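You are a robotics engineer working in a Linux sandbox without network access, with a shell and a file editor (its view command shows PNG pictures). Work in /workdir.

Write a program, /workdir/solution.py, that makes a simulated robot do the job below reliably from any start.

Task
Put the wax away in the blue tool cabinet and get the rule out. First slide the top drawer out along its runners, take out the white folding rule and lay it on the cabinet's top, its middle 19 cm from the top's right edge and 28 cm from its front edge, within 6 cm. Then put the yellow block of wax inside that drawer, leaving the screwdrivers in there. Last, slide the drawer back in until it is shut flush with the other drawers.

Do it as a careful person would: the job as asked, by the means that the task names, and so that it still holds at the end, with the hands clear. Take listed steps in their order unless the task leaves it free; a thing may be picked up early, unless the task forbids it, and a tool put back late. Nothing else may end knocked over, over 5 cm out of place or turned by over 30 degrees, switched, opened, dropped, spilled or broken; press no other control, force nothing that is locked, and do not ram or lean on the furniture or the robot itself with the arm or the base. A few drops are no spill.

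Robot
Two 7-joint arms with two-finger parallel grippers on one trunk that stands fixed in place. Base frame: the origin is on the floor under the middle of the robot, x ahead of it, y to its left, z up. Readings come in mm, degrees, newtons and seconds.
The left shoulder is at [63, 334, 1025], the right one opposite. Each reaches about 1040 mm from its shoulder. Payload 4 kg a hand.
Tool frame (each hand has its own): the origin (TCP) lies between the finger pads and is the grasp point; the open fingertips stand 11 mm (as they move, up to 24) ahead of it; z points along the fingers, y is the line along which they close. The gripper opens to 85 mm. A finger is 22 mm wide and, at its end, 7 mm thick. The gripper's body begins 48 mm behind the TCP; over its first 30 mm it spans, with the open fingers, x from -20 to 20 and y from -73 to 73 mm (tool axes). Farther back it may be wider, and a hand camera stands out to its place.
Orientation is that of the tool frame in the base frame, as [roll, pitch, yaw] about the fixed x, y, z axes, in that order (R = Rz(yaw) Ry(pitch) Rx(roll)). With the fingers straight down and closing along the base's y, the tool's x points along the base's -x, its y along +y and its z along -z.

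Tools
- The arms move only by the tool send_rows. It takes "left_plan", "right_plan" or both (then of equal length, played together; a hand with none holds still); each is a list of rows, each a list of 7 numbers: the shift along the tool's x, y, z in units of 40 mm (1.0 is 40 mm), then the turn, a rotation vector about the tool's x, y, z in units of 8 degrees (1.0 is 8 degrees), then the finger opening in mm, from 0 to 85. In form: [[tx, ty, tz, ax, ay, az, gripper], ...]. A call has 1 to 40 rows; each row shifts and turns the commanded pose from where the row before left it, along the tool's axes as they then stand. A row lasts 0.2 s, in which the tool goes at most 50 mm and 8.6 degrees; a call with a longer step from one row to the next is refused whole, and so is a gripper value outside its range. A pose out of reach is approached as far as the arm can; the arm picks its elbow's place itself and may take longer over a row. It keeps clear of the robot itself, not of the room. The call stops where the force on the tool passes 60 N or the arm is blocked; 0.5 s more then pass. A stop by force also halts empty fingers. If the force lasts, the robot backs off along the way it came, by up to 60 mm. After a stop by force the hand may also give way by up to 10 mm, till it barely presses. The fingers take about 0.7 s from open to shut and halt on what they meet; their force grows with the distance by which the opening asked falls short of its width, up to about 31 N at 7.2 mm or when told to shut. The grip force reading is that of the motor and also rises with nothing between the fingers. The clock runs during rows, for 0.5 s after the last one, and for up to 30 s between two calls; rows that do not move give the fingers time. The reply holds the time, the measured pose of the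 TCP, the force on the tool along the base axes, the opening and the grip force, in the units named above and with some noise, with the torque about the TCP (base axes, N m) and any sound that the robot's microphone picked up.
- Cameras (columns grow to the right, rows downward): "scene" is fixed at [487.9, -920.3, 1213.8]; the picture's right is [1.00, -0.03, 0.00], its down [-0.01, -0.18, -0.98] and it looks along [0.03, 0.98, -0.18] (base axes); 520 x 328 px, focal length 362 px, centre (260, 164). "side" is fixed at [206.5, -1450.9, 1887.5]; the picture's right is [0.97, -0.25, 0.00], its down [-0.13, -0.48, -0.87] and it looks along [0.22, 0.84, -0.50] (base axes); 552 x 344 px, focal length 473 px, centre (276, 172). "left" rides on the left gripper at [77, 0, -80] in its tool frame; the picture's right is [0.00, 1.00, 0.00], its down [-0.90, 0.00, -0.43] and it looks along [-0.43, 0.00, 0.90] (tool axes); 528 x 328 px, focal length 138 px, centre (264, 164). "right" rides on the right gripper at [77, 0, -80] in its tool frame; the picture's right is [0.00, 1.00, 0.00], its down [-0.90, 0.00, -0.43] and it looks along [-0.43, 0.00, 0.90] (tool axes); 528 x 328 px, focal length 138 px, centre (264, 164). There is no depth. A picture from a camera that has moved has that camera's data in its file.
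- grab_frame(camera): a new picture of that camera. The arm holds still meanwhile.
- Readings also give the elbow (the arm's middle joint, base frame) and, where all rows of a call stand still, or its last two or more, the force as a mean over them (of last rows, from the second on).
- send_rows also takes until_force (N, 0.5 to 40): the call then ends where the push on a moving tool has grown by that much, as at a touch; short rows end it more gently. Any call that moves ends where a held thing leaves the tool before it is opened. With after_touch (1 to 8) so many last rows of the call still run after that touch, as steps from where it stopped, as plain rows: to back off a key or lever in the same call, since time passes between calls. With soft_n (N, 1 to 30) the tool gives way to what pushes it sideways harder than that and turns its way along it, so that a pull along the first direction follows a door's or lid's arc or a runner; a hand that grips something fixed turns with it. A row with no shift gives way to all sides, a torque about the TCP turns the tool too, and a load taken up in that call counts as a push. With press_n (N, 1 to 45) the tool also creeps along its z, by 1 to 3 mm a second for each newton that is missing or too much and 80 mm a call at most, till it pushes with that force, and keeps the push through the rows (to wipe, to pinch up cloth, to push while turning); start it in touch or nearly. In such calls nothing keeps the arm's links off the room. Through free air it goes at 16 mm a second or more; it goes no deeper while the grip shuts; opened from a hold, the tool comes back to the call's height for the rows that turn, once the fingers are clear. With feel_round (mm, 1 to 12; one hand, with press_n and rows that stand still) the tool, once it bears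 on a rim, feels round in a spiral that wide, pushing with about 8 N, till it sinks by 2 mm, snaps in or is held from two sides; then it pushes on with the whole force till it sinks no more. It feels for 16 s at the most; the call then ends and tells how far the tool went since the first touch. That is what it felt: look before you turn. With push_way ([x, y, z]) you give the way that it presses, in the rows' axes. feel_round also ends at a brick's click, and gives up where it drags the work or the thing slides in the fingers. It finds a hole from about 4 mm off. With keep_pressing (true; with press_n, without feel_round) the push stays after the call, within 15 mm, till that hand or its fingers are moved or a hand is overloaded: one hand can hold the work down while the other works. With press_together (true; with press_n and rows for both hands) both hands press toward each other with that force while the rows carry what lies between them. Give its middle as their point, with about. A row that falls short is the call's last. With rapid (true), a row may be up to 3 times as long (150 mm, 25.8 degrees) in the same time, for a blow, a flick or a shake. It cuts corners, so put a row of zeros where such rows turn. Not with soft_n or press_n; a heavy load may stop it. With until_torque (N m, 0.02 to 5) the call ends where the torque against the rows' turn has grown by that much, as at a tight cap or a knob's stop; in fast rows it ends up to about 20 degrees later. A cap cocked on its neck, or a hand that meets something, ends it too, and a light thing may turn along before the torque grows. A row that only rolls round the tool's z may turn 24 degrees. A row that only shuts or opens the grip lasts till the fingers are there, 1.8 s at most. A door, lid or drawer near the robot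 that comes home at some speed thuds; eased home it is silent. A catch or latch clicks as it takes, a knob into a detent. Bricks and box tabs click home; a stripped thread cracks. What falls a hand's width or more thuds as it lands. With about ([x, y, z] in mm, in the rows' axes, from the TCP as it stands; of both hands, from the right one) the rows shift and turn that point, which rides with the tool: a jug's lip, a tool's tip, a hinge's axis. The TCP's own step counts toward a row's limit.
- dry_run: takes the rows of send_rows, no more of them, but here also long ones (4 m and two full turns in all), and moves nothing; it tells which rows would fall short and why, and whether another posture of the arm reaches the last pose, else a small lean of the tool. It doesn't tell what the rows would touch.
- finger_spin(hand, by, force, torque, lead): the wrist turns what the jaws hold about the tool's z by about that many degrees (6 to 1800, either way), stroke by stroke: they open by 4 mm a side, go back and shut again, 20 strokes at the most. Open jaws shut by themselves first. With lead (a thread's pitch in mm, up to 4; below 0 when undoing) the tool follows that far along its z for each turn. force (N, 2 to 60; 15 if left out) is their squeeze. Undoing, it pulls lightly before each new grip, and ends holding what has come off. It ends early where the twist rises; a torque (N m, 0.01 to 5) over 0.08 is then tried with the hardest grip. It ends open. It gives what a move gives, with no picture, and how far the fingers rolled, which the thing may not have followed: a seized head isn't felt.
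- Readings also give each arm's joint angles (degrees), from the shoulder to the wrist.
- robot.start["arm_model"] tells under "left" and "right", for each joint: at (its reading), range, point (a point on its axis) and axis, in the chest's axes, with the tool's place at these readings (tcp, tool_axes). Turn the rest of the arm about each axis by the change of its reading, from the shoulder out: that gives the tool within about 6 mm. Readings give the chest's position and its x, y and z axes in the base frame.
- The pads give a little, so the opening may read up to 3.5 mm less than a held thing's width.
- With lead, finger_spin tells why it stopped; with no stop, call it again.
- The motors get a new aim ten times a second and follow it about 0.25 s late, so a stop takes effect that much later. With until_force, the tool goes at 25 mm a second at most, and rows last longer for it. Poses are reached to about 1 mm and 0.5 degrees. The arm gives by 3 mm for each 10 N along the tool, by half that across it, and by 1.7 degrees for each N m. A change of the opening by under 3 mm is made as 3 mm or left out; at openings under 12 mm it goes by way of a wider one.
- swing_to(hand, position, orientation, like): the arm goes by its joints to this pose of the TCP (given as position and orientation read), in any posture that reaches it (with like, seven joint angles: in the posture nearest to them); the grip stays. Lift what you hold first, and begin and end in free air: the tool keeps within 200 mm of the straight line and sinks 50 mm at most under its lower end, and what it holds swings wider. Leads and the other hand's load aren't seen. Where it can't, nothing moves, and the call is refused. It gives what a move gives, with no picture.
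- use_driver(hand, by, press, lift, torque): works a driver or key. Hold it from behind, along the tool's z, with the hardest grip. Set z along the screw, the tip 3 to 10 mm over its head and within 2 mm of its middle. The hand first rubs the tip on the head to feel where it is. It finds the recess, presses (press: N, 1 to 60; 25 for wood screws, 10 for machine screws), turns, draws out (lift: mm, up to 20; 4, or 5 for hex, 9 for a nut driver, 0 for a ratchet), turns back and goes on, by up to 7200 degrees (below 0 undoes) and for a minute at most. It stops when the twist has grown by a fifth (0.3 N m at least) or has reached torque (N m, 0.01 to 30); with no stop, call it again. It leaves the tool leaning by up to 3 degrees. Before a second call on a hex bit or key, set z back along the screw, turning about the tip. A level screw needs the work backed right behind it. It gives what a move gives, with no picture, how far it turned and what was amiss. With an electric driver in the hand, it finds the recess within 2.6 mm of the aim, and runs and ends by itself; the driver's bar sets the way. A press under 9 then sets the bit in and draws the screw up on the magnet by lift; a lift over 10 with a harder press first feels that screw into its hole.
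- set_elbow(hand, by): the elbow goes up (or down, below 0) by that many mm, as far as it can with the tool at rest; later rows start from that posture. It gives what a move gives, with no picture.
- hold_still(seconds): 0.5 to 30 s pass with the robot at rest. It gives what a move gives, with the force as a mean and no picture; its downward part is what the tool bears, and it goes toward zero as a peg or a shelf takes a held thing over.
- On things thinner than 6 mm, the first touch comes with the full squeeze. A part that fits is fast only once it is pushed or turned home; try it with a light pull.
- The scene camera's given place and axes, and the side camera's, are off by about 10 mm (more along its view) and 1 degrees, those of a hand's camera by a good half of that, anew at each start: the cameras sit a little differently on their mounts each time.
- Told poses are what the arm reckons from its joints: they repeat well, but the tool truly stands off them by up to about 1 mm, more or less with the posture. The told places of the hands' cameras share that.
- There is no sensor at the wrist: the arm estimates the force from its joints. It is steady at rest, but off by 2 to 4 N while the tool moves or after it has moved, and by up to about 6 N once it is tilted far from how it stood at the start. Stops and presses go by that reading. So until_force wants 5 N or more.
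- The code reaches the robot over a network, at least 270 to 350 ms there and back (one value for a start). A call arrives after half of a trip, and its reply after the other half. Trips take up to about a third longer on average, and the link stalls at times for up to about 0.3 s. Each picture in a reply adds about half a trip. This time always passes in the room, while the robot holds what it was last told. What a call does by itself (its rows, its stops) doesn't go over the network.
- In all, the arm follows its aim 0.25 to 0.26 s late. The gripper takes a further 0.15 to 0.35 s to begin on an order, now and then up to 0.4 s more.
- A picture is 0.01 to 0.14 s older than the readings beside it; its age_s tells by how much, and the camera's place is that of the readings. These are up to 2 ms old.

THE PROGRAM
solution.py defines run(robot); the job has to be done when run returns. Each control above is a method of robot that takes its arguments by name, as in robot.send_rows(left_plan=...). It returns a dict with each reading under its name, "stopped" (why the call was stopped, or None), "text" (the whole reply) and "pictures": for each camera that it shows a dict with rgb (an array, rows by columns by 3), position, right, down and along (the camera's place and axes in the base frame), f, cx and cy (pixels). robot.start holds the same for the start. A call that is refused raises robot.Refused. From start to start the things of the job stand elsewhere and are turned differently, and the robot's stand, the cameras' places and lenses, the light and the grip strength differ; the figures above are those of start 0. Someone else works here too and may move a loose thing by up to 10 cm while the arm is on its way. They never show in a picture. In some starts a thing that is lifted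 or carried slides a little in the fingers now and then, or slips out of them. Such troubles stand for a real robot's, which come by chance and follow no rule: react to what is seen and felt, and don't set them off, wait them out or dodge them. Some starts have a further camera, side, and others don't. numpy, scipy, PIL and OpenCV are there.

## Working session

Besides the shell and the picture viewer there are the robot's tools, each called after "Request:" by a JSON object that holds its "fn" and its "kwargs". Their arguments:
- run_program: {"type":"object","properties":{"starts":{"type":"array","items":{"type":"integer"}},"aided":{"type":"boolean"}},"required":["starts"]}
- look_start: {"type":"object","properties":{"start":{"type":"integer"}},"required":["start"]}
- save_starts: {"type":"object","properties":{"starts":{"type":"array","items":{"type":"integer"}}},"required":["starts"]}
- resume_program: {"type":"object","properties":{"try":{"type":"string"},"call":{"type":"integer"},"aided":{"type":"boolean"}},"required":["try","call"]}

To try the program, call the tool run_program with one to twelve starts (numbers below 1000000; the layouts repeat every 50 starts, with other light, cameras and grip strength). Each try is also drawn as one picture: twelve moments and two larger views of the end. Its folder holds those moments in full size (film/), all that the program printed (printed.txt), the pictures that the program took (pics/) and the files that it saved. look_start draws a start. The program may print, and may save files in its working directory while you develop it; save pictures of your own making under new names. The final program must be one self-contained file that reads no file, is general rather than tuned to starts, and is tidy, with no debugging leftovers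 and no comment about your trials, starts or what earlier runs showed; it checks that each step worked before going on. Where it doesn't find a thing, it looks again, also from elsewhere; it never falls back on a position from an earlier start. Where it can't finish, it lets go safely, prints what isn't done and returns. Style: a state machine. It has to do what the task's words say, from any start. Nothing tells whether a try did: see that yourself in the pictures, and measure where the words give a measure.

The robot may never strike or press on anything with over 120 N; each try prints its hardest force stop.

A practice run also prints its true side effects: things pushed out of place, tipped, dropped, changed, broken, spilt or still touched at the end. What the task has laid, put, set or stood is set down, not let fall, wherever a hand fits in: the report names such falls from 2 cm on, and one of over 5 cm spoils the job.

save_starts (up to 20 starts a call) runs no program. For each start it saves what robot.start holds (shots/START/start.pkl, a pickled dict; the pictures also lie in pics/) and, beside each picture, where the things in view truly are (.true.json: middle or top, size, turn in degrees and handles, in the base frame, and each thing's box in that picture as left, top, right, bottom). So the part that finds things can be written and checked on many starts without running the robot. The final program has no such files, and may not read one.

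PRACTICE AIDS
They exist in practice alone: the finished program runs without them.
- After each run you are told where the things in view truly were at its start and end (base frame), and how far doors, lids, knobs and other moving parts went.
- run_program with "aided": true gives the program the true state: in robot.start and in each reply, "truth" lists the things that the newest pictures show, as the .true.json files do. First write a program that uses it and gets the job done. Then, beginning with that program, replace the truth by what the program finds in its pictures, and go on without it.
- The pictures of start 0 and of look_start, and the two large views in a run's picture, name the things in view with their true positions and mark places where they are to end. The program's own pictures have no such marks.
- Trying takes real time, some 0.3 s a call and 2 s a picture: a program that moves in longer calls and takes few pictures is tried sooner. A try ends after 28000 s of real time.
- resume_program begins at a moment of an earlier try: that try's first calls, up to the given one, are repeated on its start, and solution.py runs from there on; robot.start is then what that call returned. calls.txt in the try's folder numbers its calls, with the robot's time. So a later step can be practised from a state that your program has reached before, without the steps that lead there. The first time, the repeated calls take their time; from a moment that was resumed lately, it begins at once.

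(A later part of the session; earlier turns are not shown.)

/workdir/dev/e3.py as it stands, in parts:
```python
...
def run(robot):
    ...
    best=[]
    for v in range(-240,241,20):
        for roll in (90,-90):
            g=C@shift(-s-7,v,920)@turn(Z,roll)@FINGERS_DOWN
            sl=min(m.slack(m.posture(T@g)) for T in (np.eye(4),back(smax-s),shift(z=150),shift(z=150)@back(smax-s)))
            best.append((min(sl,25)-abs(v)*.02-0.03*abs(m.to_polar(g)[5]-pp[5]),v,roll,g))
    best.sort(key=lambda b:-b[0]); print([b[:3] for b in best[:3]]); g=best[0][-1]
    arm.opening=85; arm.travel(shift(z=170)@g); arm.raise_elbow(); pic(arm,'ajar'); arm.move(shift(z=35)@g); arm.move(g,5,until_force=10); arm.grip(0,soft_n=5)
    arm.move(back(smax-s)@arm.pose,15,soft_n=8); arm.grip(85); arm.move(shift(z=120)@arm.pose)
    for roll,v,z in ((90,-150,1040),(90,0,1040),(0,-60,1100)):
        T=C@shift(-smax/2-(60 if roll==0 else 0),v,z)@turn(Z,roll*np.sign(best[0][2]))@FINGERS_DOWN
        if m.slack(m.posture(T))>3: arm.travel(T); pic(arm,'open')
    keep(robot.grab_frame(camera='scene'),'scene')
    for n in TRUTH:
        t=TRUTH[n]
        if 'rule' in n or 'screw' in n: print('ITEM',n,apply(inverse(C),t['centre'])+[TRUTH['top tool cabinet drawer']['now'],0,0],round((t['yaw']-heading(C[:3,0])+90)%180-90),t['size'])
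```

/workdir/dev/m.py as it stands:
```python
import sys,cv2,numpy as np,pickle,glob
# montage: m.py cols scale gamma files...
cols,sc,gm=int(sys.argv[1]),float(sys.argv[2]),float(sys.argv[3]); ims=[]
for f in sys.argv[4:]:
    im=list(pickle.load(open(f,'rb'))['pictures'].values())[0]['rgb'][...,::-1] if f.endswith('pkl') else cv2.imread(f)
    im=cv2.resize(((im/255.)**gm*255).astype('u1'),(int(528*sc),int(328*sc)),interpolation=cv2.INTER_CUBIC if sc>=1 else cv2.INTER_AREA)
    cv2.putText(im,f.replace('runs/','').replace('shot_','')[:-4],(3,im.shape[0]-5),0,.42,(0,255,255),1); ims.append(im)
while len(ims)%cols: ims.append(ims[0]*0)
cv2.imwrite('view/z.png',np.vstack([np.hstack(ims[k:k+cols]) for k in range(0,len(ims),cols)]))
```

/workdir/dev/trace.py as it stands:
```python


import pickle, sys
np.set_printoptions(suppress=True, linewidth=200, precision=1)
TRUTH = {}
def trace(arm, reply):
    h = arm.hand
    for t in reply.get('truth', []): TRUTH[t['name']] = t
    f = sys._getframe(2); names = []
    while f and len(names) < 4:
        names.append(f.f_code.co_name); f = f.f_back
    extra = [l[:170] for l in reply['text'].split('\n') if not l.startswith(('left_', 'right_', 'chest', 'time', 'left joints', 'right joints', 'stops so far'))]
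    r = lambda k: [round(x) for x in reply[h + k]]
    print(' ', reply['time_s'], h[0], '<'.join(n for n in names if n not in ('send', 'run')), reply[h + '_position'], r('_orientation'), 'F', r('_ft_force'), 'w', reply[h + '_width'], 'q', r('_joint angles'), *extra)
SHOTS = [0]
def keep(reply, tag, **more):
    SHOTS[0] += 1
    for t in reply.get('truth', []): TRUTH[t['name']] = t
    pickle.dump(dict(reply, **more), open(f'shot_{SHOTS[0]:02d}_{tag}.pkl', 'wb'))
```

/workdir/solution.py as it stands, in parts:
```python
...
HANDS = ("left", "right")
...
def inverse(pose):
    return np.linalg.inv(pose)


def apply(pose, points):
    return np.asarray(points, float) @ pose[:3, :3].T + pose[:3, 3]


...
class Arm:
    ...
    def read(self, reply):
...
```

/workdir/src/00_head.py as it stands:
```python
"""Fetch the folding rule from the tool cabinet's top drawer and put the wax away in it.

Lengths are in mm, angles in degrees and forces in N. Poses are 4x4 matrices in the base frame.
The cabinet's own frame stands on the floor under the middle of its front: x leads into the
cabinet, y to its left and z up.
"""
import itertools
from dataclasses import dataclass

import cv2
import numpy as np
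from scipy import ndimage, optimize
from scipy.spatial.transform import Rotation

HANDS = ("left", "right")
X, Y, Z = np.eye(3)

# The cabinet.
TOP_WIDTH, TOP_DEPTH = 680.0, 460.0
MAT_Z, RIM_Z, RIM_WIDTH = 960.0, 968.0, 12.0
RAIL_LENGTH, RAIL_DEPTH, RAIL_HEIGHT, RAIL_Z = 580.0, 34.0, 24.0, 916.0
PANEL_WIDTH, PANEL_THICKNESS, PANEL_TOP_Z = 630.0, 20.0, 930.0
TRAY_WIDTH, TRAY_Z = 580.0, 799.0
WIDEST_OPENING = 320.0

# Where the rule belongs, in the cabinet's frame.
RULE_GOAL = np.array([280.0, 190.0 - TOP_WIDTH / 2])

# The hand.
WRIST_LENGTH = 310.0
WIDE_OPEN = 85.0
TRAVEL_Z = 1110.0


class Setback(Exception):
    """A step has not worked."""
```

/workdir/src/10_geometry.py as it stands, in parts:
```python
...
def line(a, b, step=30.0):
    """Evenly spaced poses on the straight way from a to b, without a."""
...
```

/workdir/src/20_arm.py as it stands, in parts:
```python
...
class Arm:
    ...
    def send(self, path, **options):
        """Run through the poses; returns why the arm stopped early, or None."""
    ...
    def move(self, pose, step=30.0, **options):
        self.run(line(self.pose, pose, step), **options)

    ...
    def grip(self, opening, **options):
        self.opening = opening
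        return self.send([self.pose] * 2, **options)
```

View /workdir/view/z.png

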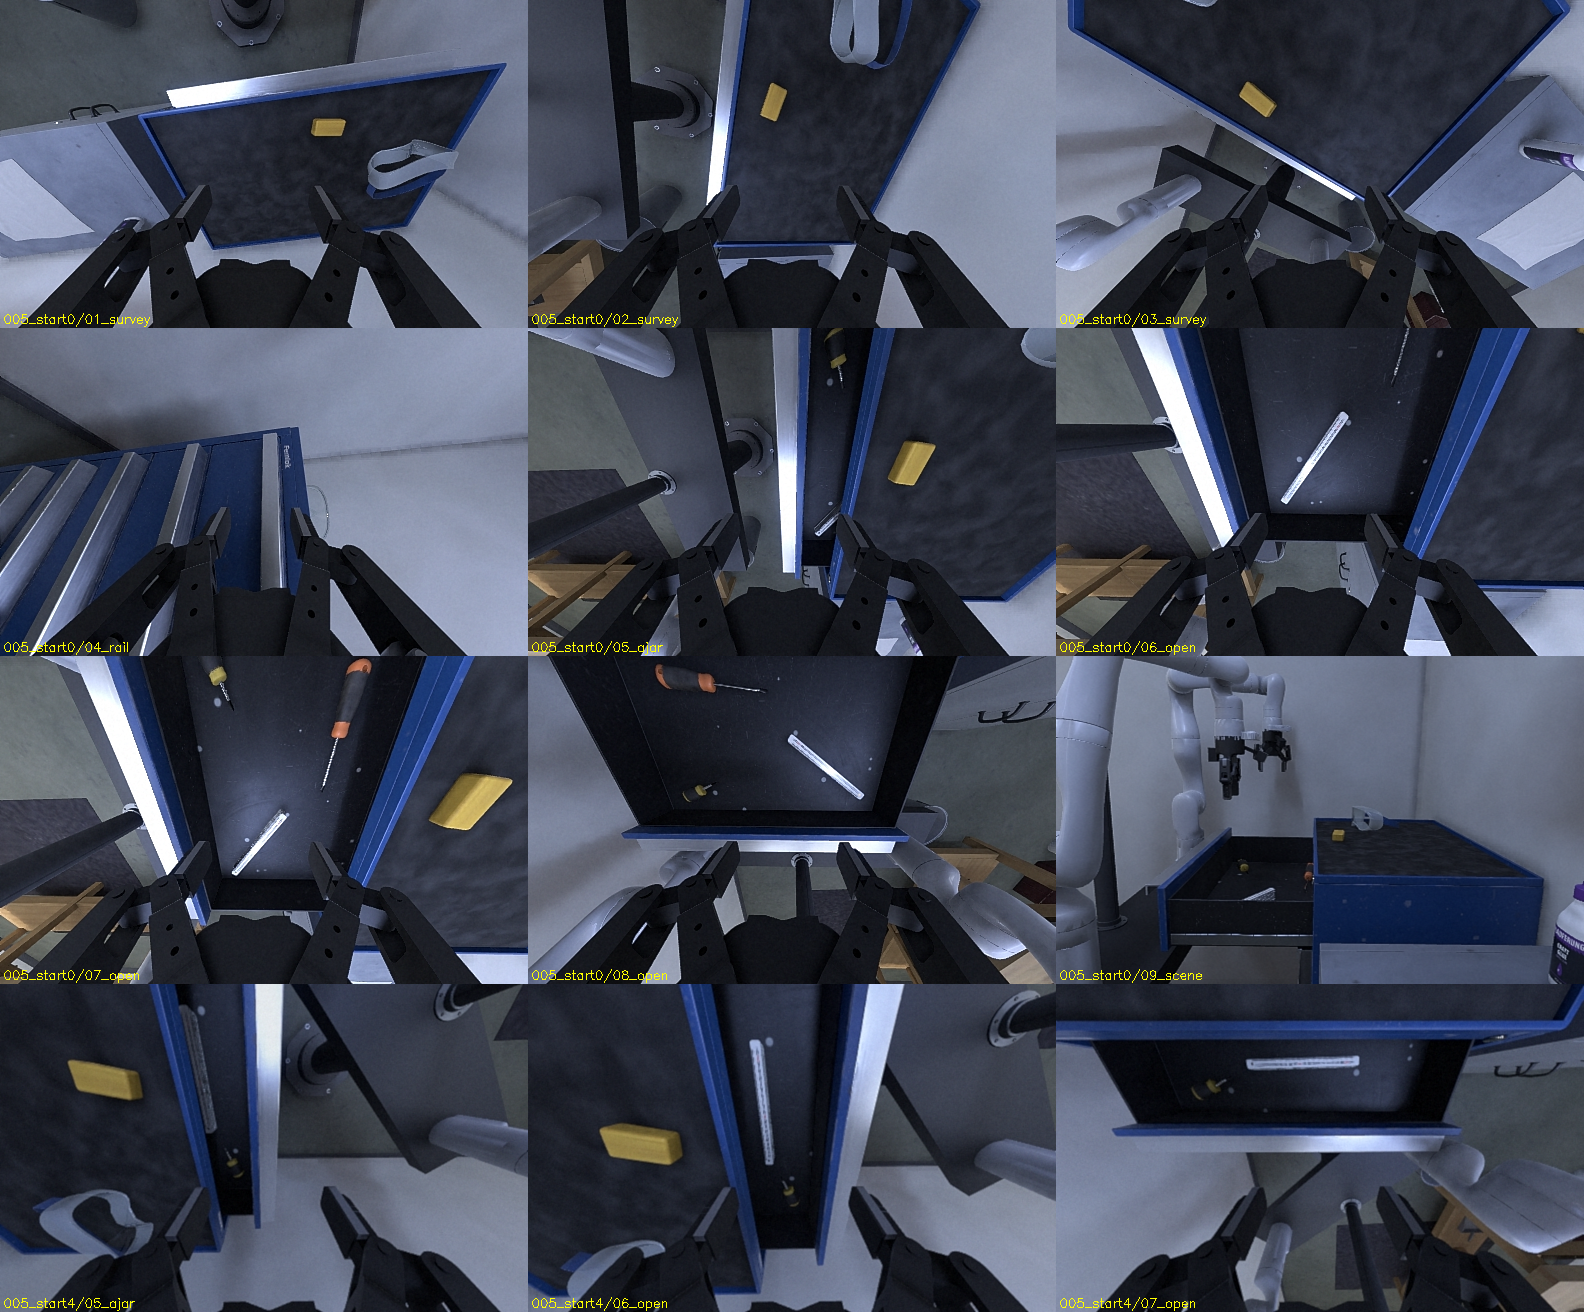

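Request:
{"fn": "run_program", "kwargs": {"starts": [1,2,3,5,6,7,8,9,21,22,23,27], "aided": true}}

```text
start 1: the program ran to its end; ended at 71 s after 35 calls; force stops 0; side effects: none; picture: runs/006_start1/film.png
truly, at the start (base frame, mm): top tool cabinet drawer middle [609.0, 100.0, 841.0], slid to 0.0 (shut 0.0, open 375.0); tool cabinet top top [718.0, 100.0, 960.0], turned -90.0 degrees; beeswax block middle [524.0, 28.0, 971.0], turned -63.0 degrees; safety goggles middle [597.0, 200.0, 997.0], turned -75.0 degrees
truly, at the end (base frame, mm): top tool cabinet drawer middle [290.0, 100.0, 841.0], slid to 318.8 (shut 0.0, open 375.0); folding rule middle [313.0, -49.0, 816.0], turned 133.0 degrees; tool cabinet top top [718.0, 100.0, 960.0], turned -90.0 degrees; beeswax block middle [524.0, 28.0, 971.0], turned -63.0 degrees; top tool cabinet drawer inside top [390.0, 100.0, 799.0], turned -90.0 degrees; safety goggles middle [597.0, 200.0, 997.0], turned -75.0 degrees; stubby screwdriver middle [253.0, 289.0, 815.0], turned -65.0 degrees; flat screwdriver middle [473.0, 199.0, 814.0], turned -95.0 degrees
truly, parts that move: top tool cabinet drawer slides from 0 (shut) to 375 (open) mm: 0 at the start, 0 to 318.8 on the way, 318.8 at the end; second tool cabinet drawer slides from 0 (shut) to 375 (open) mm: 0 at the start, 0 to 0 on the way, 0 at the end; third tool cabinet drawer slides from 0 (shut) to 375 (open) mm: 0 at the start, 0 to 0 on the way, 0 at the end

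start 2: the program crashed; ended at 4 s after 1 calls; force stops 0; side effects: none; picture: runs/006_start2/film.png
truly, at the start (base frame, mm): top tool cabinet drawer middle [609.0, 150.0, 841.0], slid to 0.0 (shut 0.0, open 375.0); tool cabinet top top [718.0, 150.0, 960.0], turned -90.0 degrees; beeswax block middle [718.0, 168.0, 971.0], turned -82.0 degrees; safety goggles middle [699.0, 351.0, 997.0], turned -75.0 degrees
truly, at the end (base frame, mm): top tool cabinet drawer middle [609.0, 150.0, 841.0], slid to 0.0 (shut 0.0, open 375.0); tool cabinet top top [718.0, 150.0, 960.0], turned -90.0 degrees; beeswax block middle [718.0, 168.0, 971.0], turned -82.0 degrees; safety goggles middle [699.0, 351.0, 997.0], turned -75.0 degrees
truly, parts that move: top tool cabinet drawer slides from 0 (shut) to 375 (open) mm: 0 at the start, 0 to 0 on the way, 0 at the end
  0.0 l __init__<<module><_run_code [368.4, 275.6, 1138.1] [-180, 0, 180] F [0, 0, 0] w 85.3 q [-99, -22, -76, 88, -22, 97, -158]
  0.0 r __init__<<module><_run_code [369.3, -70.7, 1138.2] [180, 0, 180] F [0, 0, 0] w 85.3 q [38, 12, -2, 76, 0, 92, 140]
[(np.float64(7.680739442225446), 'right', 80, 50, 90), (np.float64(6.962922614434032), 'right', 120, 50, 90), (np.float64(6.212805841011791), 'right', 160, 50, 90)] 90
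  3.6 l travel [360.1, 409.0, 1145.4] [180, 0, -106] F [1, -2, 0] w 85.3 q [-142, -46, -53, 88, -40, 118, -176] left hand out of reach, approached as far as the arm can: row 12 (row 12: joint 6, 7 at its end (1 is at the shoulder); short by 11.0 mm and 6.0 degrees)
Traceback (most recent call last):
  File "solution.py", line 372, in run
    a.travel(a.model.from_polar([30*sg,310,1150,0,0,-90*sg*-1 if 0 else np.sign(a.model.to_polar(a.pose)[5])*90])); a.raise_elbow()
    ~~~~~~~~^^^^^^^^^^^^^^^^^^^^^^^^^^^^^^^^^^^^^^^^^^^^^^^^^^^^^^^^^^^^^^^^^^^^^^^^^^^^^^^^^^^^^^^^^^^^^^^^^^^^^^
  File "solution.py", line 300, in travel
    self.run(self.model.arc(self.pose, pose, step))
    ~~~~~~~~^^^^^^^^^^^^^^^^^^^^^^^^^^^^^^^^^^^^^^^
  File "solution.py", line 286, in run
    stopped = self.send(path, **options)
  File "solution.py", line 281, in send
    raise Setback(f"the {self.hand} arm fell short")
<run_path>.Setback: the left arm fell short

start 3: the program ran to its end; ended at 72 s after 36 calls; force stops 0; side effects: none; picture: runs/006_start3/film.png
truly, at the start (base frame, mm): top tool cabinet drawer middle [609.0, 200.0, 841.0], slid to 0.0 (shut 0.0, open 375.0); tool cabinet top top [718.0, 200.0, 960.0], turned -90.0 degrees; beeswax block middle [581.0, 24.0, 971.0], turned -76.0 degrees; safety goggles middle [663.0, 300.0, 997.0], turned -75.0 degrees
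truly, at the end (base frame, mm): top tool cabinet drawer middle [290.0, 200.0, 841.0], slid to 318.9 (shut 0.0, open 375.0); folding rule middle [310.0, 114.0, 816.0], turned 85.0 degrees; tool cabinet top top [718.0, 200.0, 960.0], turned -90.0 degrees; beeswax block middle [581.0, 24.0, 971.0], turned -76.0 degrees; top tool cabinet drawer inside top [390.0, 200.0, 799.0], turned -90.0 degrees; stubby screwdriver middle [253.0, 389.0, 815.0], turned -65.0 degrees; safety goggles middle [663.0, 300.0, 997.0], turned -75.0 degrees; flat screwdriver middle [473.0, 299.0, 814.0], turned -95.0 degrees
truly, parts that move: top tool cabinet drawer slides from 0 (shut) to 375 (open) mm: 0 at the start, 0 to 318.9 on the way, 318.9 at the end; second tool cabinet drawer slides from 0 (shut) to 375 (open) mm: 0 at the start, 0 to 0 on the way, 0 at the end; third tool cabinet drawer slides from 0 (shut) to 375 (open) mm: 0 at the start, 0 to 0 on the way, 0 at the end

start 5: the program ran to its end; ended at 73 s after 38 calls; force stops 0; side effects: none; picture: runs/006_start5/film.png
truly, at the start (base frame, mm): top tool cabinet drawer middle [609.0, 200.0, 841.0], slid to 0.0 (shut 0.0, open 375.0); tool cabinet top top [718.0, 200.0, 960.0], turned -90.0 degrees; beeswax block middle [555.0, 153.0, 971.0], turned -134.0 degrees; safety goggles middle [699.0, 355.0, 997.0], turned -75.0 degrees
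truly, at the end (base frame, mm): top tool cabinet drawer middle [290.0, 200.0, 841.0], slid to 318.4 (shut 0.0, open 375.0); folding rule middle [306.0, -14.0, 816.0], turned -165.0 degrees; tool cabinet top top [718.0, 200.0, 960.0], turned -90.0 degrees; beeswax block middle [555.0, 153.0, 971.0], turned -134.0 degrees; top tool cabinet drawer inside top [391.0, 200.0, 799.0], turned -90.0 degrees; stubby screwdriver middle [253.0, 389.0, 815.0], turned -65.0 degrees; flat screwdriver middle [473.0, 299.0, 814.0], turned -95.0 degrees; safety goggles middle [699.0, 355.0, 997.0], turned -75.0 degrees
truly, parts that move: top tool cabinet drawer slides from 0 (shut) to 375 (open) mm: 0 at the start, 0 to 318.4 on the way, 318.4 at the end; second tool cabinet drawer slides from 0 (shut) to 375 (open) mm: 0 at the start, 0 to 0 on the way, 0 at the end; third tool cabinet drawer slides from 0 (shut) to 375 (open) mm: 0 at the start, 0 to 0 on the way, 0 at the end

start 6: the program ran to its end; ended at 73 s after 37 calls; force stops 0; side effects: none; picture: runs/006_start6/film.png
truly, at the start (base frame, mm): top tool cabinet drawer middle [609.0, 100.0, 841.0], slid to 0.0 (shut 0.0, open 375.0); tool cabinet top top [718.0, 100.0, 960.0], turned -90.0 degrees; beeswax block middle [596.0, -116.0, 971.0], turned -129.0 degrees
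truly, at the end (base frame, mm): top tool cabinet drawer middle [292.0, 100.0, 841.0], slid to 316.9 (shut 0.0, open 375.0); folding rule middle [298.0, -42.0, 816.0], turned 90.0 degrees; tool cabinet top top [718.0, 100.0, 960.0], turned -90.0 degrees; beeswax block middle [596.0, -116.0, 971.0], turned -129.0 degrees; top tool cabinet drawer inside top [392.0, 100.0, 799.0], turned -90.0 degrees; stubby screwdriver middle [255.0, 289.0, 815.0], turned -65.0 degrees; flat screwdriver middle [475.0, 199.0, 814.0], turned -95.0 degrees
truly, parts that move: top tool cabinet drawer slides from 0 (shut) to 375 (open) mm: 0 at the start, 0 to 316.9 on the way, 316.9 at the end; second tool cabinet drawer slides from 0 (shut) to 375 (open) mm: 0 at the start, 0 to 0 on the way, 0 at the end; third tool cabinet drawer slides from 0 (shut) to 375 (open) mm: 0 at the start, 0 to 0 on the way, 0 at the end

start 7: the program ran to its end; ended at 75 s after 39 calls; force stops 0; side effects: none; picture: runs/006_start7/film.png
truly, at the start (base frame, mm): top tool cabinet drawer middle [659.0, 100.0, 841.0], slid to 0.0 (shut 0.0, open 375.0); tool cabinet top top [768.0, 100.0, 960.0], turned -90.0 degrees; beeswax block middle [601.0, -100.0, 971.0], turned 28.0 degrees; safety goggles middle [648.0, 200.0, 997.0], turned -75.0 degrees
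truly, at the end (base frame, mm): top tool cabinet drawer middle [343.0, 100.0, 841.0], slid to 315.8 (shut 0.0, open 375.0); folding rule middle [352.0, -46.0, 816.0], turned 61.0 degrees; tool cabinet top top [768.0, 100.0, 960.0], turned -90.0 degrees; beeswax block middle [601.0, -100.0, 971.0], turned 28.0 degrees; top tool cabinet drawer inside top [443.0, 100.0, 799.0], turned -90.0 degrees; safety goggles middle [648.0, 200.0, 997.0], turned -75.0 degrees; stubby screwdriver middle [306.0, 289.0, 815.0], turned -65.0 degrees; flat screwdriver middle [526.0, 199.0, 814.0], turned -95.0 degrees
truly, parts that move: top tool cabinet drawer slides from 0 (shut) to 375 (open) mm: 0 at the start, 0 to 315.8 on the way, 315.8 at the end; second tool cabinet drawer slides from 0 (shut) to 375 (open) mm: 0 at the start, 0 to 0 on the way, 0 at the end; third tool cabinet drawer slides from 0 (shut) to 375 (open) mm: 0 at the start, 0 to 0 on the way, 0 at the end

start 8: the program ran to its end; ended at 73 s after 37 calls; force stops 0; side effects: none; picture: runs/006_start8/film.png
truly, at the start (base frame, mm): top tool cabinet drawer middle [609.0, 200.0, 841.0], slid to 0.0 (shut 0.0, open 375.0); tool cabinet top top [718.0, 200.0, 960.0], turned -90.0 degrees; beeswax block middle [588.0, -31.0, 971.0], turned 42.0 degrees; safety goggles middle [699.0, 389.0, 997.0], turned -75.0 degrees
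truly, at the end (base frame, mm): top tool cabinet drawer middle [291.0, 200.0, 841.0], slid to 317.4 (shut 0.0, open 375.0); folding rule middle [280.0, 63.0, 816.0], turned 99.0 degrees; tool cabinet top top [718.0, 200.0, 960.0], turned -90.0 degrees; beeswax block middle [588.0, -31.0, 971.0], turned 42.0 degrees; top tool cabinet drawer inside top [392.0, 200.0, 799.0], turned -90.0 degrees; stubby screwdriver middle [254.0, 389.0, 815.0], turned -65.0 degrees; safety goggles middle [699.0, 389.0, 997.0], turned -75.0 degrees; flat screwdriver middle [474.0, 299.0, 814.0], turned -95.0 degrees
truly, parts that move: top tool cabinet drawer slides from 0 (shut) to 375 (open) mm: 0 at the start, 0 to 317.4 on the way, 317.4 at the end; second tool cabinet drawer slides from 0 (shut) to 375 (open) mm: 0 at the start, 0 to 0 on the way, 0 at the end; third tool cabinet drawer slides from 0 (shut) to 375 (open) mm: 0 at the start, 0 to 0 on the way, 0 at the end

start 9: the program ran to its end; ended at 73 s after 38 calls; force stops 0; side effects: none; picture: runs/006_start9/film.png
truly, at the start (base frame, mm): top tool cabinet drawer middle [609.0, 150.0, 841.0], slid to 0.0 (shut 0.0, open 375.0); tool cabinet top top [718.0, 150.0, 960.0], turned -90.0 degrees; beeswax block middle [610.0, 93.0, 971.0], turned -2.0 degrees
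truly, at the end (base frame, mm): top tool cabinet drawer middle [291.0, 150.0, 841.0], slid to 317.9 (shut 0.0, open 375.0); folding rule middle [315.0, 118.0, 816.0], turned -54.0 degrees; tool cabinet top top [718.0, 150.0, 960.0], turned -90.0 degrees; beeswax block middle [610.0, 93.0, 971.0], turned -2.0 degrees; top tool cabinet drawer inside top [391.0, 150.0, 799.0], turned -90.0 degrees; stubby screwdriver middle [254.0, 339.0, 815.0], turned -65.0 degrees; flat screwdriver middle [474.0, 249.0, 814.0], turned -95.0 degrees; safety goggles middle [699.0, 292.0, 997.0], turned -75.0 degrees
truly, parts that move: top tool cabinet drawer slides from 0 (shut) to 375 (open) mm: 0 at the start, 0 to 317.9 on the way, 317.9 at the end; second tool cabinet drawer slides from 0 (shut) to 375 (open) mm: 0 at the start, 0 to 0 on the way, 0 at the end; third tool cabinet drawer slides from 0 (shut) to 375 (open) mm: 0 at the start, 0 to 0 on the way, 0 at the end

start 21: the program ran to its end; ended at 71 s after 36 calls; force stops 0; side effects: none; picture: runs/006_start21/film.png
truly, at the start (base frame, mm): top tool cabinet drawer middle [709.0, 150.0, 841.0], slid to 0.0 (shut 0.0, open 375.0); tool cabinet top top [818.0, 150.0, 960.0], turned -90.0 degrees; beeswax block middle [704.0, -121.0, 971.0], turned -153.0 degrees; safety goggles middle [799.0, 349.0, 997.0], turned -75.0 degrees
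truly, at the end (base frame, mm): top tool cabinet drawer middle [391.0, 150.0, 841.0], slid to 317.8 (shut 0.0, open 375.0); folding rule middle [413.0, 79.0, 816.0], turned -49.0 degrees; tool cabinet top top [818.0, 150.0, 960.0], turned -90.0 degrees; beeswax block middle [704.0, -121.0, 971.0], turned -153.0 degrees; top tool cabinet drawer inside top [491.0, 150.0, 799.0], turned -90.0 degrees; stubby screwdriver middle [354.0, 339.0, 815.0], turned -65.0 degrees; flat screwdriver middle [574.0, 249.0, 814.0], turned -95.0 degrees
truly, parts that move: top tool cabinet drawer slides from 0 (shut) to 375 (open) mm: 0 at the start, 0 to 317.8 on the way, 317.8 at the end; second tool cabinet drawer slides from 0 (shut) to 375 (open) mm: 0 at the start, 0 to 0 on the way, 0 at the end; third tool cabinet drawer slides from 0 (shut) to 375 (open) mm: 0 at the start, 0 to 0 on the way, 0 at the end

start 22: the program ran to its end; ended at 72 s after 35 calls; force stops 0; side effects: none; picture: runs/006_start22/film.png
truly, at the start (base frame, mm): top tool cabinet drawer middle [709.0, 150.0, 841.0], slid to 0.0 (shut 0.0, open 375.0); tool cabinet top top [818.0, 150.0, 960.0], turned -90.0 degrees; beeswax block middle [647.0, -7.0, 971.0], turned 177.0 degrees
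truly, at the end (base frame, mm): top tool cabinet drawer middle [389.0, 150.0, 841.0], slid to 320.1 (shut 0.0, open 375.0); folding rule middle [387.0, -59.0, 816.0], turned -142.0 degrees; tool cabinet top top [818.0, 150.0, 960.0], turned -90.0 degrees; beeswax block middle [647.0, -7.0, 971.0], turned 177.0 degrees; top tool cabinet drawer inside top [489.0, 150.0, 799.0], turned -90.0 degrees; stubby screwdriver middle [352.0, 339.0, 815.0], turned -65.0 degrees; flat screwdriver middle [572.0, 249.0, 814.0], turned -95.0 degrees
truly, parts that move: top tool cabinet drawer slides from 0 (shut) to 375 (open) mm: 0 at the start, 0 to 320.1 on the way, 320.1 at the end; second tool cabinet drawer slides from 0 (shut) to 375 (open) mm: 0 at the start, 0 to 0 on the way, 0 at the end; third tool cabinet drawer slides from 0 (shut) to 375 (open) mm: 0 at the start, 0 to 0 on the way, 0 at the end

start 23: the program ran to its end; ended at 75 s after 37 calls; force stops 0; side effects: none; picture: runs/006_start23/film.png
truly, at the start (base frame, mm): top tool cabinet drawer middle [709.0, 50.0, 841.0], slid to 0.0 (shut 0.0, open 375.0); tool cabinet top top [818.0, 50.0, 960.0], turned -90.0 degrees; beeswax block middle [664.0, -44.0, 971.0], turned -64.0 degrees
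truly, at the end (base frame, mm): top tool cabinet drawer middle [391.0, 50.0, 841.0], slid to 317.7 (shut 0.0, open 375.0); folding rule middle [402.0, -126.0, 816.0], turned 50.0 degrees; tool cabinet top top [818.0, 50.0, 960.0], turned -90.0 degrees; beeswax block middle [664.0, -44.0, 971.0], turned -64.0 degrees; top tool cabinet drawer inside top [491.0, 50.0, 799.0], turned -90.0 degrees; stubby screwdriver middle [354.0, 239.0, 815.0], turned -65.0 degrees; flat screwdriver middle [574.0, 149.0, 814.0], turned -95.0 degrees
truly, parts that move: top tool cabinet drawer slides from 0 (shut) to 375 (open) mm: 0 at the start, 0 to 317.7 on the way, 317.7 at the end; second tool cabinet drawer slides from 0 (shut) to 375 (open) mm: 0 at the start, 0 to 0 on the way, 0 at the end; third tool cabinet drawer slides from 0 (shut) to 375 (open) mm: 0 at the start, 0 to 0 on the way, 0 at the end

start 27: the program ran to its end; ended at 71 s after 38 calls; force stops 0; side effects: none; picture: runs/006_start27/film.png
truly, at the start (base frame, mm): top tool cabinet drawer middle [607.0, -324.0, 841.0], slid to 0.0 (shut 0.0, open 375.0); tool cabinet top top [685.0, -402.0, 960.0], turned -135.0 degrees; beeswax block middle [753.0, -443.0, 971.0], turned 30.0 degrees; safety goggles middle [818.0, -241.0, 997.0], turned -120.0 degrees
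truly, at the end (base frame, mm): top tool cabinet drawer middle [383.0, -100.0, 841.0], slid to 317.8 (shut 0.0, open 375.0); folding rule middle [255.0, -237.0, 816.0], turned 8.0 degrees; tool cabinet top top [685.0, -402.0, 960.0], turned -135.0 degrees; beeswax block middle [753.0, -443.0, 971.0], turned 30.0 degrees; top tool cabinet drawer inside top [453.0, -170.0, 799.0], turned -135.0 degrees; stubby screwdriver middle [490.0, 60.0, 815.0], turned -110.0 degrees; flat screwdriver middle [582.0, -159.0, 814.0], turned -140.0 degrees
truly, parts that move: top tool cabinet drawer slides from 0 (shut) to 375 (open) mm: 0 at the start, 0 to 317.8 on the way, 317.8 at the end; second tool cabinet drawer slides from 0 (shut) to 375 (open) mm: 0 at the start, 0 to 0 on the way, 0 at the end; third tool cabinet drawer slides from 0 (shut) to 375 (open) mm: 0 at the start, 0 to 0 on the way, 0 at the end
```

```bash
cd /workdir; grep "ITEM folding" runs/00[56]*/printed.txt | sed 's/runs.//; s/.printed.txt:ITEM folding rule//; s/\[235.*//' ; cat > dev/t5.py <<'E'
exec(open('solution.py').read())
for i in range(30):
    s=pickle.load(open(f'shots/{i}/start.pkl','rb'))
    for h in HANDS:
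        q=s[h+'_joint angles']
        if abs(q[2])>20 or abs(q[4])>10: print(i,h,q,s[h+'_position'],s[h+'_elbow'])
def hit(p,u,v,z):
    d=p['along']+p['right']*(u-p['cx'])/p['f']+p['down']*(v-p['cy'])/p['f']; return p['position']+d*(z-p['position'][2])/d[2]
r=pickle.load(open('runs/005_start0/shot_08_open.pkl','rb')); p=r['pictures']['right']
print([apply(inverse(r['C']),hit(p,u,v,930)) for u,v in((94,182),(380,183))])
r=pickle.load(open('runs/005_start4/shot_07_open.pkl','rb')); p=r['pictures']['left']
print([apply(inverse(r['C']),hit(p,u,v,930)) for u,v in((1114-1056,1129-984),(1460-1056,1130-984))])
E
python3 dev/t5.py
```

```text
005_start0 [ 139. -149.  816.] 55 
005_start4 [127.2 -22.6 816. ] -89 
006_start1 [ 143.8 -149.   816. ] -47 
006_start21 [142.8 -71.  816. ] -49 
006_start22 [ 119.1 -209.   816. ] 38 
006_start23 [ 131.7 -176.   816. ] 50 
006_start27 [ 127.1 -187.4  816. ] 53 
006_start3 [140.9 -86.  816. ] 85 
006_start5 [ 136.4 -214.   816. ] 15 
006_start6 [ 126.9 -142.   816. ] -90 
006_start7 [ 129.8 -146.   816. ] 61 
006_start8 [ 109.4 -137.   816. ] -81 
006_start9 [144.9 -32.  816. ] -54 
1 left [-43.2, 17.7, -81.2, 78.5, 17.6, 98.3, 145.1] [392.2, 238.1, 1165.3] [140.9, 420.9, 1428.1]
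2 left [-98.9, -22.2, -75.5, 88.4, -21.7, 96.8, -158.2] [368.4, 275.6, 1138.1] [75.1, 166.0, 1412.0]
3 left [100.2, -16.2, 52.8, 78.4, 13.7, 111.0, 136.5] [295.6, 233.0, 1234.9] [87.9, 440.1, 1430.0]
4 right [16.4, 7.2, 44.9, 83.7, -5.2, 91.1, -151.8] [397.4, -463.1, 1138.0] [117.0, -321.0, 1442.2]
5 left [86.5, -13.1, 63.0, 83.4, 11.9, 102.2, 158.5] [347.4, 301.2, 1194.7] [63.1, 420.0, 1436.0]
6 left [-14.6, 5.2, 29.9, 76.7, -2.5, 98.7, -135.8] [326.6, 557.9, 1181.4] [99.0, 347.0, 1444.0]
6 right [-33.2, 12.8, -63.2, 82.3, 11.4, 91.7, 151.0] [400.3, -227.0, 1138.4] [127.9, -385.0, 1436.0]
7 left [-4.5, 15.6, -39.1, 74.9, 9.8, 92.8, 146.9] [428.3, 168.5, 1137.7] [169.1, 345.0, 1431.1]
8 left [-13.6, 10.1, -39.6, 80.8, 6.5, 91.2, 154.7] [408.2, 212.4, 1138.6] [126.0, 352.9, 1439.9]
9 left [64.7, -10.1, 33.1, 78.2, 5.7, 110.2, 150.0] [287.3, 242.8, 1239.2] [36.0, 395.8, 1440.1]
11 left [-70.2, 18.3, -104.0, 78.8, 18.4, 105.0, 150.4] [350.7, 297.8, 1200.5] [89.9, 453.0, 1425.9]
12 left [114.8, -13.9, 84.9, 84.0, 13.9, 97.1, 151.6] [381.2, 257.4, 1165.6] [109.9, 411.0, 1435.0]
13 left [-18.7, 16.3, -55.1, 77.5, 13.3, 92.8, 145.4] [419.4, 189.3, 1138.3] [165.0, 374.1, 1429.9]
13 right [-5.6, 15.2, -39.5, 75.5, 9.6, 92.6, 147.5] [426.3, -172.8, 1137.9] [165.0, -347.1, 1432.1]
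16 right [-19.4, 15.5, -54.5, 78.1, 12.6, 92.6, 146.4] [416.9, -194.4, 1138.1] [159.0, -373.1, 1432.0]
17 right [11.9, 20.9, -48.9, 63.2, 16.0, 102.1, 124.5] [373.0, -50.4, 1178.3] [204.1, -307.1, 1420.0]
18 left [-51.4, 23.3, -79.3, 79.2, 23.1, 95.6, 155.5] [434.4, 326.6, 1138.2] [152.1, 461.9, 1413.9]
20 left [102.6, -8.4, 64.2, 77.0, 7.9, 106.6, 143.6] [319.5, 199.0, 1222.9] [81.0, 383.0, 1442.1]
20 right [7.9, 18.2, -29.1, 70.1, 8.8, 93.8, 144.8] [440.4, -132.0, 1138.1] [188.0, -317.9, 1424.9]
21 left [-37.8, 24.8, -86.0, 81.1, 24.8, 96.5, 135.1] [404.3, 218.9, 1138.0] [187.9, 443.0, 1409.1]
21 right [-17.8, 15.0, -52.1, 78.1, 11.8, 92.5, 147.2] [417.5, -193.5, 1138.2] [156.9, -368.9, 1433.1]
24 left [64.2, 18.9, 102.0, 82.2, -19.0, 101.4, -145.5] [391.0, 376.8, 1171.0] [134.0, 208.0, 1420.8]
25 left [56.8, -2.3, 28.5, 75.3, 1.1, 106.8, 152.0] [319.9, 197.4, 1226.5] [58.1, 345.0, 1444.8]
26 left [79.7, -4.7, 48.0, 78.8, 3.6, 104.4, 149.1] [319.7, 198.1, 1213.1] [62.0, 360.1, 1445.0]
27 right [-77.0, -16.7, -38.3, 80.9, -11.0, 112.0, -144.2] [266.1, -375.0, 1233.6] [24.8, -210.1, 1426.9]
[array([-303.5,  304.4,  930. ]), array([-306.2, -308.6,  930. ])]
[array([-136.1,  330.9,  930. ]), array([-135.2, -325.5,  930. ])]
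```

```bash
cd /workdir; python3 - <<'E'
s=open('dev/e3.py').read()
s=s.replace("arm.move(back(smax-s)@arm.pose,15,soft_n=8); arm.grip(85)","arm.move(back(smax-s)@arm.pose,15,soft_n=8)\n    for k in range(10):\n        if arm.send(line(arm.pose,back(12)@arm.pose,3),until_force=12): break\n    print('REACHED',TRUTH['top tool cabinet drawer']['now']); keep(robot.grab_frame(camera='right'),'x'); keep(robot.grab_frame(camera='scene'),'x'); keep(robot.grab_frame(camera='side'),'x')\n    arm.grip(85)")
open('dev/e4.py','w').write(s)
E
cat src/00_head.py src/10_geometry.py src/20_arm.py dev/trace.py dev/e4.py > solution.py; echo "    print(' '*3000)" >> solution.py
```

```text
(no output)
```

Request:
{"fn": "run_program", "kwargs": {"starts": [4], "aided": true}}

```text
start 4: the program ran to its end; ended at 73 s after 39 calls; force stops 0; side effects: none; picture: runs/007_start4/film.png
truly, at the start (base frame, mm): top tool cabinet drawer middle [537.0, -324.0, 841.0], slid to 0.0 (shut 0.0, open 375.0); tool cabinet top top [614.0, -402.0, 960.0], turned -135.0 degrees; beeswax block middle [497.0, -313.0, 971.0], turned 124.0 degrees; safety goggles middle [761.0, -228.0, 997.0], turned -120.0 degrees
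truly, at the end (base frame, mm): top tool cabinet drawer middle [422.0, -209.0, 841.0], slid to 162.6 (shut 0.0, open 375.0); folding rule middle [410.0, -231.0, 816.0], turned -134.0 degrees; tool cabinet top top [614.0, -402.0, 960.0], turned -135.0 degrees; beeswax block middle [497.0, -313.0, 971.0], turned 124.0 degrees; top tool cabinet drawer inside top [492.0, -280.0, 799.0], turned -135.0 degrees; stubby screwdriver middle [529.0, -49.0, 815.0], turned -110.0 degrees; safety goggles middle [761.0, -228.0, 997.0], turned -120.0 degrees
truly, parts that move: top tool cabinet drawer slides from 0 (shut) to 375 (open) mm: 0 at the start, 0 to 162.8 on the way, 162.6 at the end; second tool cabinet drawer slides from 0 (shut) to 375 (open) mm: 0 at the start, 0 to 0 on the way, 0 at the end; third tool cabinet drawer slides from 0 (shut) to 375 (open) mm: 0 at the start, 0 to 0 on the way, 0 at the end
```

```bash
cd /workdir; sed -e 's/<<module>//; s/<main//; s/ *$//' runs/007_start4/printed.txt | cut -c1-250 | tail -32 | head -26; ls runs/007_start4; python3 dev/m.py 3 1 0.7 runs/007_start4/shot_*x.pkl
```

```text
  13.1 l travel [578.3, -197.3, 1169.7] [-180, -30, -46] F [0, -3, 0] w 85.1 q [51, 43, 22, 28, -19, 80, 5]
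[ 76.8   2.2  -0.1 114.1  -0.9  10.8  84.2] [ 76.8   9.5  -0.  128.6   0.5 -28.1  82.9]
  18.1 l travel [181.8, -201.8, 1120.8] [-127, -5, -163] F [2, -4, -1] w 85.1 q [71, 2, -6, 114, 1, 11, 83]
  21.2 l swing<_run_code [187.1, -226.3, 1100.2] [-110, -6, -165] F [2, -4, -3] w 85.1 q [76, 10, -1, 128, 0, -28, 83]
  23.0 l travel [213.0, -340.8, 1035.1] [-99, -5, -164] F [4, -1, -2] w 85.1 q [79, 36, 0, 119, -4, -56, 86]
  24.7 l move [213.1, -339.6, 916.9] [-98, -5, -164] F [2, -2, -1] w 55.1 q [79, 54, 1, 119, -3, -74, 85]
  27.7 l move [256.4, -383.0, 915.8] [-99, -5, -164] F [2, -2, -1] w 55.1 q [76, 55, 2, 108, 1, -65, 83]
  29.6 l grip [255.9, -383.0, 919.8] [-98, -4, -164] F [2, -1, 0] w 27.4 q [76, 55, 2, 109, 1, -66, 83]
  32.5 l move [190.7, -317.5, 919.4] [-98, -4, -164] F [6, -8, -2] w 27.4 q [82, 54, 0, 124, -6, -79, 86]
  34.9 l grip [190.6, -317.4, 919.4] [-98, -4, -165] F [2, -4, -2] w 54.8 q [82, 53, 0, 124, -6, -79, 86]
  36.5 l move [157.3, -283.7, 919.0] [-99, -5, -165] F [3, -4, -1] w 54.8 q [85, 53, -1, 130, -10, -84, 86]
  38.4 l move [171.7, -297.8, 1038.4] [-99, -5, -165] F [2, -3, -3] w 54.8 q [83, 32, -1, 127, -9, -61, 89]
  40.1 l travel [187.3, -225.9, 1100.1] [-110, -6, -165] F [2, -2, -3] w 54.8 q [75, 10, -2, 129, 0, -28, 84]
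  43.2 l swing<_run_code [181.2, -201.4, 1120.0] [-127, -5, -163] F [2, -4, -3] w 54.8 q [75, 2, -2, 114, 1, 10, 82]
smax 145.0
[(np.float64(20.203939114034846), 60, -90), (np.float64(20.12894853600936), 40, -90), (np.float64(20.058148852024612), 80, -90)]
  46.1 l travel [422.0, -124.6, 1089.6] [180, 0, -135] F [-2, -2, 0] w 85.1 q [54, 40, 9, 40, -6, 100, 86]
  48.7 l move [421.2, -124.9, 955.2] [180, 0, -135] F [-1, 0, 0] w 85.1 q [56, 41, 9, 63, -6, 77, 88]
  51.2 l move [421.0, -125.7, 919.7] [-180, 0, -135] F [0, 0, 2] w 85.1 q [56, 43, 10, 67, -7, 71, 88]
  53.6 l grip [421.7, -126.0, 920.4] [-179, 0, -135] F [0, -2, 1] w 53.3 q [56, 42, 10, 68, -7, 70, 88]
  55.4 l move [386.2, -90.6, 920.2] [-179, 0, -135] F [3, -4, 0] w 53.3 q [58, 36, 9, 81, -6, 63, 88]
  57.0 l <module><_run_code [378.7, -82.8, 920.0] [-179, 0, -135] F [4, -6, 0] w 53.6 q [58, 34, 9, 83, -6, 62, 87]
  59.0 l <module><_run_code [372.5, -76.8, 919.9] [-179, 0, -135] F [7, -10, 1] w 53.3 q [58, 33, 9, 85, -6, 61, 87]
  60.5 l <module><_run_code [372.6, -76.8, 919.8] [-179, 0, -135] F [2, -5, 1] w 53.6 q [58, 33, 9, 86, -6, 61, 87] stopped in row 3 (left hand): the force on the tool changed by as much as was asked; the commanded pose now lies on the row's line, as
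REACHED 162.8
  64.0 l grip [372.6, -76.3, 920.0] [-180, 0, -135] F [0, -2, 1] w 85.1 q [58, 34, 9, 84, -6, 62, 87]
calls.txt
film
film.png
pics
printed.txt
shot_01_survey.pkl
shot_02_survey.pkl
shot_03_survey.pkl
shot_04_rail.pkl
shot_05_ajar.pkl
shot_06_x.pkl
shot_07_x.pkl
shot_08_x.pkl
shot_09_open.pkl
shot_10_open.pkl
shot_11_scene.pkl
solution.py
```

View /workdir/view/z.png

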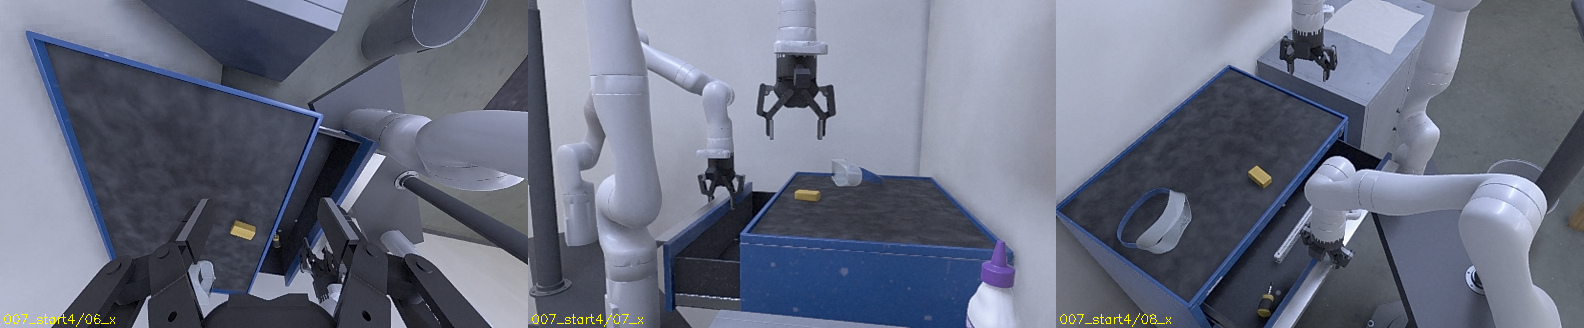

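```bash
cd /workdir
cat > dev/t6.py <<'E'
exec(open('solution.py').read())
import glob,json
def proj(p,P):
    d=np.asarray(P)-p['position']; z=d@p['along']; return np.stack([p['cx']+p['f']*(d@p['right'])/z-.5,p['cy']+p['f']*(d@p['down'])/z-.5],-1)
for f in sorted(glob.glob('runs/00[56]*/shot_01_survey.pkl')):
    r=pickle.load(open(f,'rb')); p=list(r['pictures'].values())[0]; im=p['rgb'].astype(float)
    ok=(im.min(2)>25)&(im.max(2)<245); ratio=np.median(im[ok]/im[ok][:,1:2],0)
    w=im/ratio
    def col(P):
        uv=proj(p,P).round().astype(int); return w[np.clip(uv[...,1],0,327),np.clip(uv[...,0],0,527)]
    u,v=np.meshgrid(np.arange(-15,30,2),np.arange(-250,250,20)); c=col(apply(r['C'],np.stack([u,v,u*0+968],-1)))
    k=(c[...,2]-c[...,0]).argmax(1); c=c[np.arange(len(k)),k]
    mat=col(apply(r['C'],np.stack([u+100,v,u*0+960],-1))).reshape(-1,3)
    wx=[t for t in r['truth'] if 'wax' in t['name']]
    print(f[5:16],(ratio*100).round(),'rim',np.median(c,0).round(),c[c[:,0].argmax()].round(),'mat',np.median(mat,0).round(),'wax',col(wx[0]['centre']).round() if wx else '')
E
python3 dev/t6.py
```

```text
005_start0/ [ 92. 100. 119.] rim [ 40.  62. 107.] [ 80. 102. 154.] mat [35. 34. 37.] wax [154. 118.  53.]
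005_start4/ [ 92. 100. 120.] rim [ 40.  58. 102.] [100. 106. 117.] mat [38. 39. 42.] wax [174. 140.  68.]
006_start1/ [ 95. 100. 118.] rim [37. 55. 94.] [ 61.  80. 129.] mat [35. 36. 39.] wax [151. 118.  54.]
006_start21 [ 99. 100. 116.] rim [32. 50. 86.] [ 45.  63. 105.] mat [26. 26. 29.] wax [151. 123.  57.]
006_start22 [ 94. 100. 116.] rim [34. 53. 91.] [ 57.  78. 127.] mat [28. 27. 29.] wax [159. 129.  61.]
006_start23 [ 95. 100. 119.] rim [ 44.  66. 114.] [ 81. 106. 165.] mat [37. 36. 39.] wax [183. 149.  73.]
006_start27 [ 98. 100. 117.] rim [26. 39. 67.] [65. 69. 80.] mat [23. 23. 27.] wax [88. 69. 27.]
006_start3/ [ 95. 100. 111.] rim [ 36.  56. 100.] [ 56.  76. 127.] mat [32. 32. 35.] wax [182. 149.  74.]
006_start5/ [ 94. 100. 122.] rim [ 43.  65. 113.] [ 68.  94. 146.] mat [38. 38. 42.] wax [160. 125.  58.]
006_start6/ [ 97. 100. 118.] rim [ 41.  62. 108.] [ 72.  92. 141.] mat [35. 35. 37.] wax [127. 102.  44.]
006_start7/ [ 93. 100. 118.] rim [31. 47. 85.] [ 53.  70. 114.] mat [32. 33. 38.] wax [152. 123.  60.]
006_start8/ [ 94. 100. 118.] rim [38. 58. 99.] [ 56.  75. 125.] mat [31. 31. 34.] wax [175. 143.  69.]
006_start9/ [ 94. 100. 122.] rim [ 40.  62. 103.] [ 80. 101. 151.] mat [34. 34. 36.] wax [147. 115.  52.]
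```

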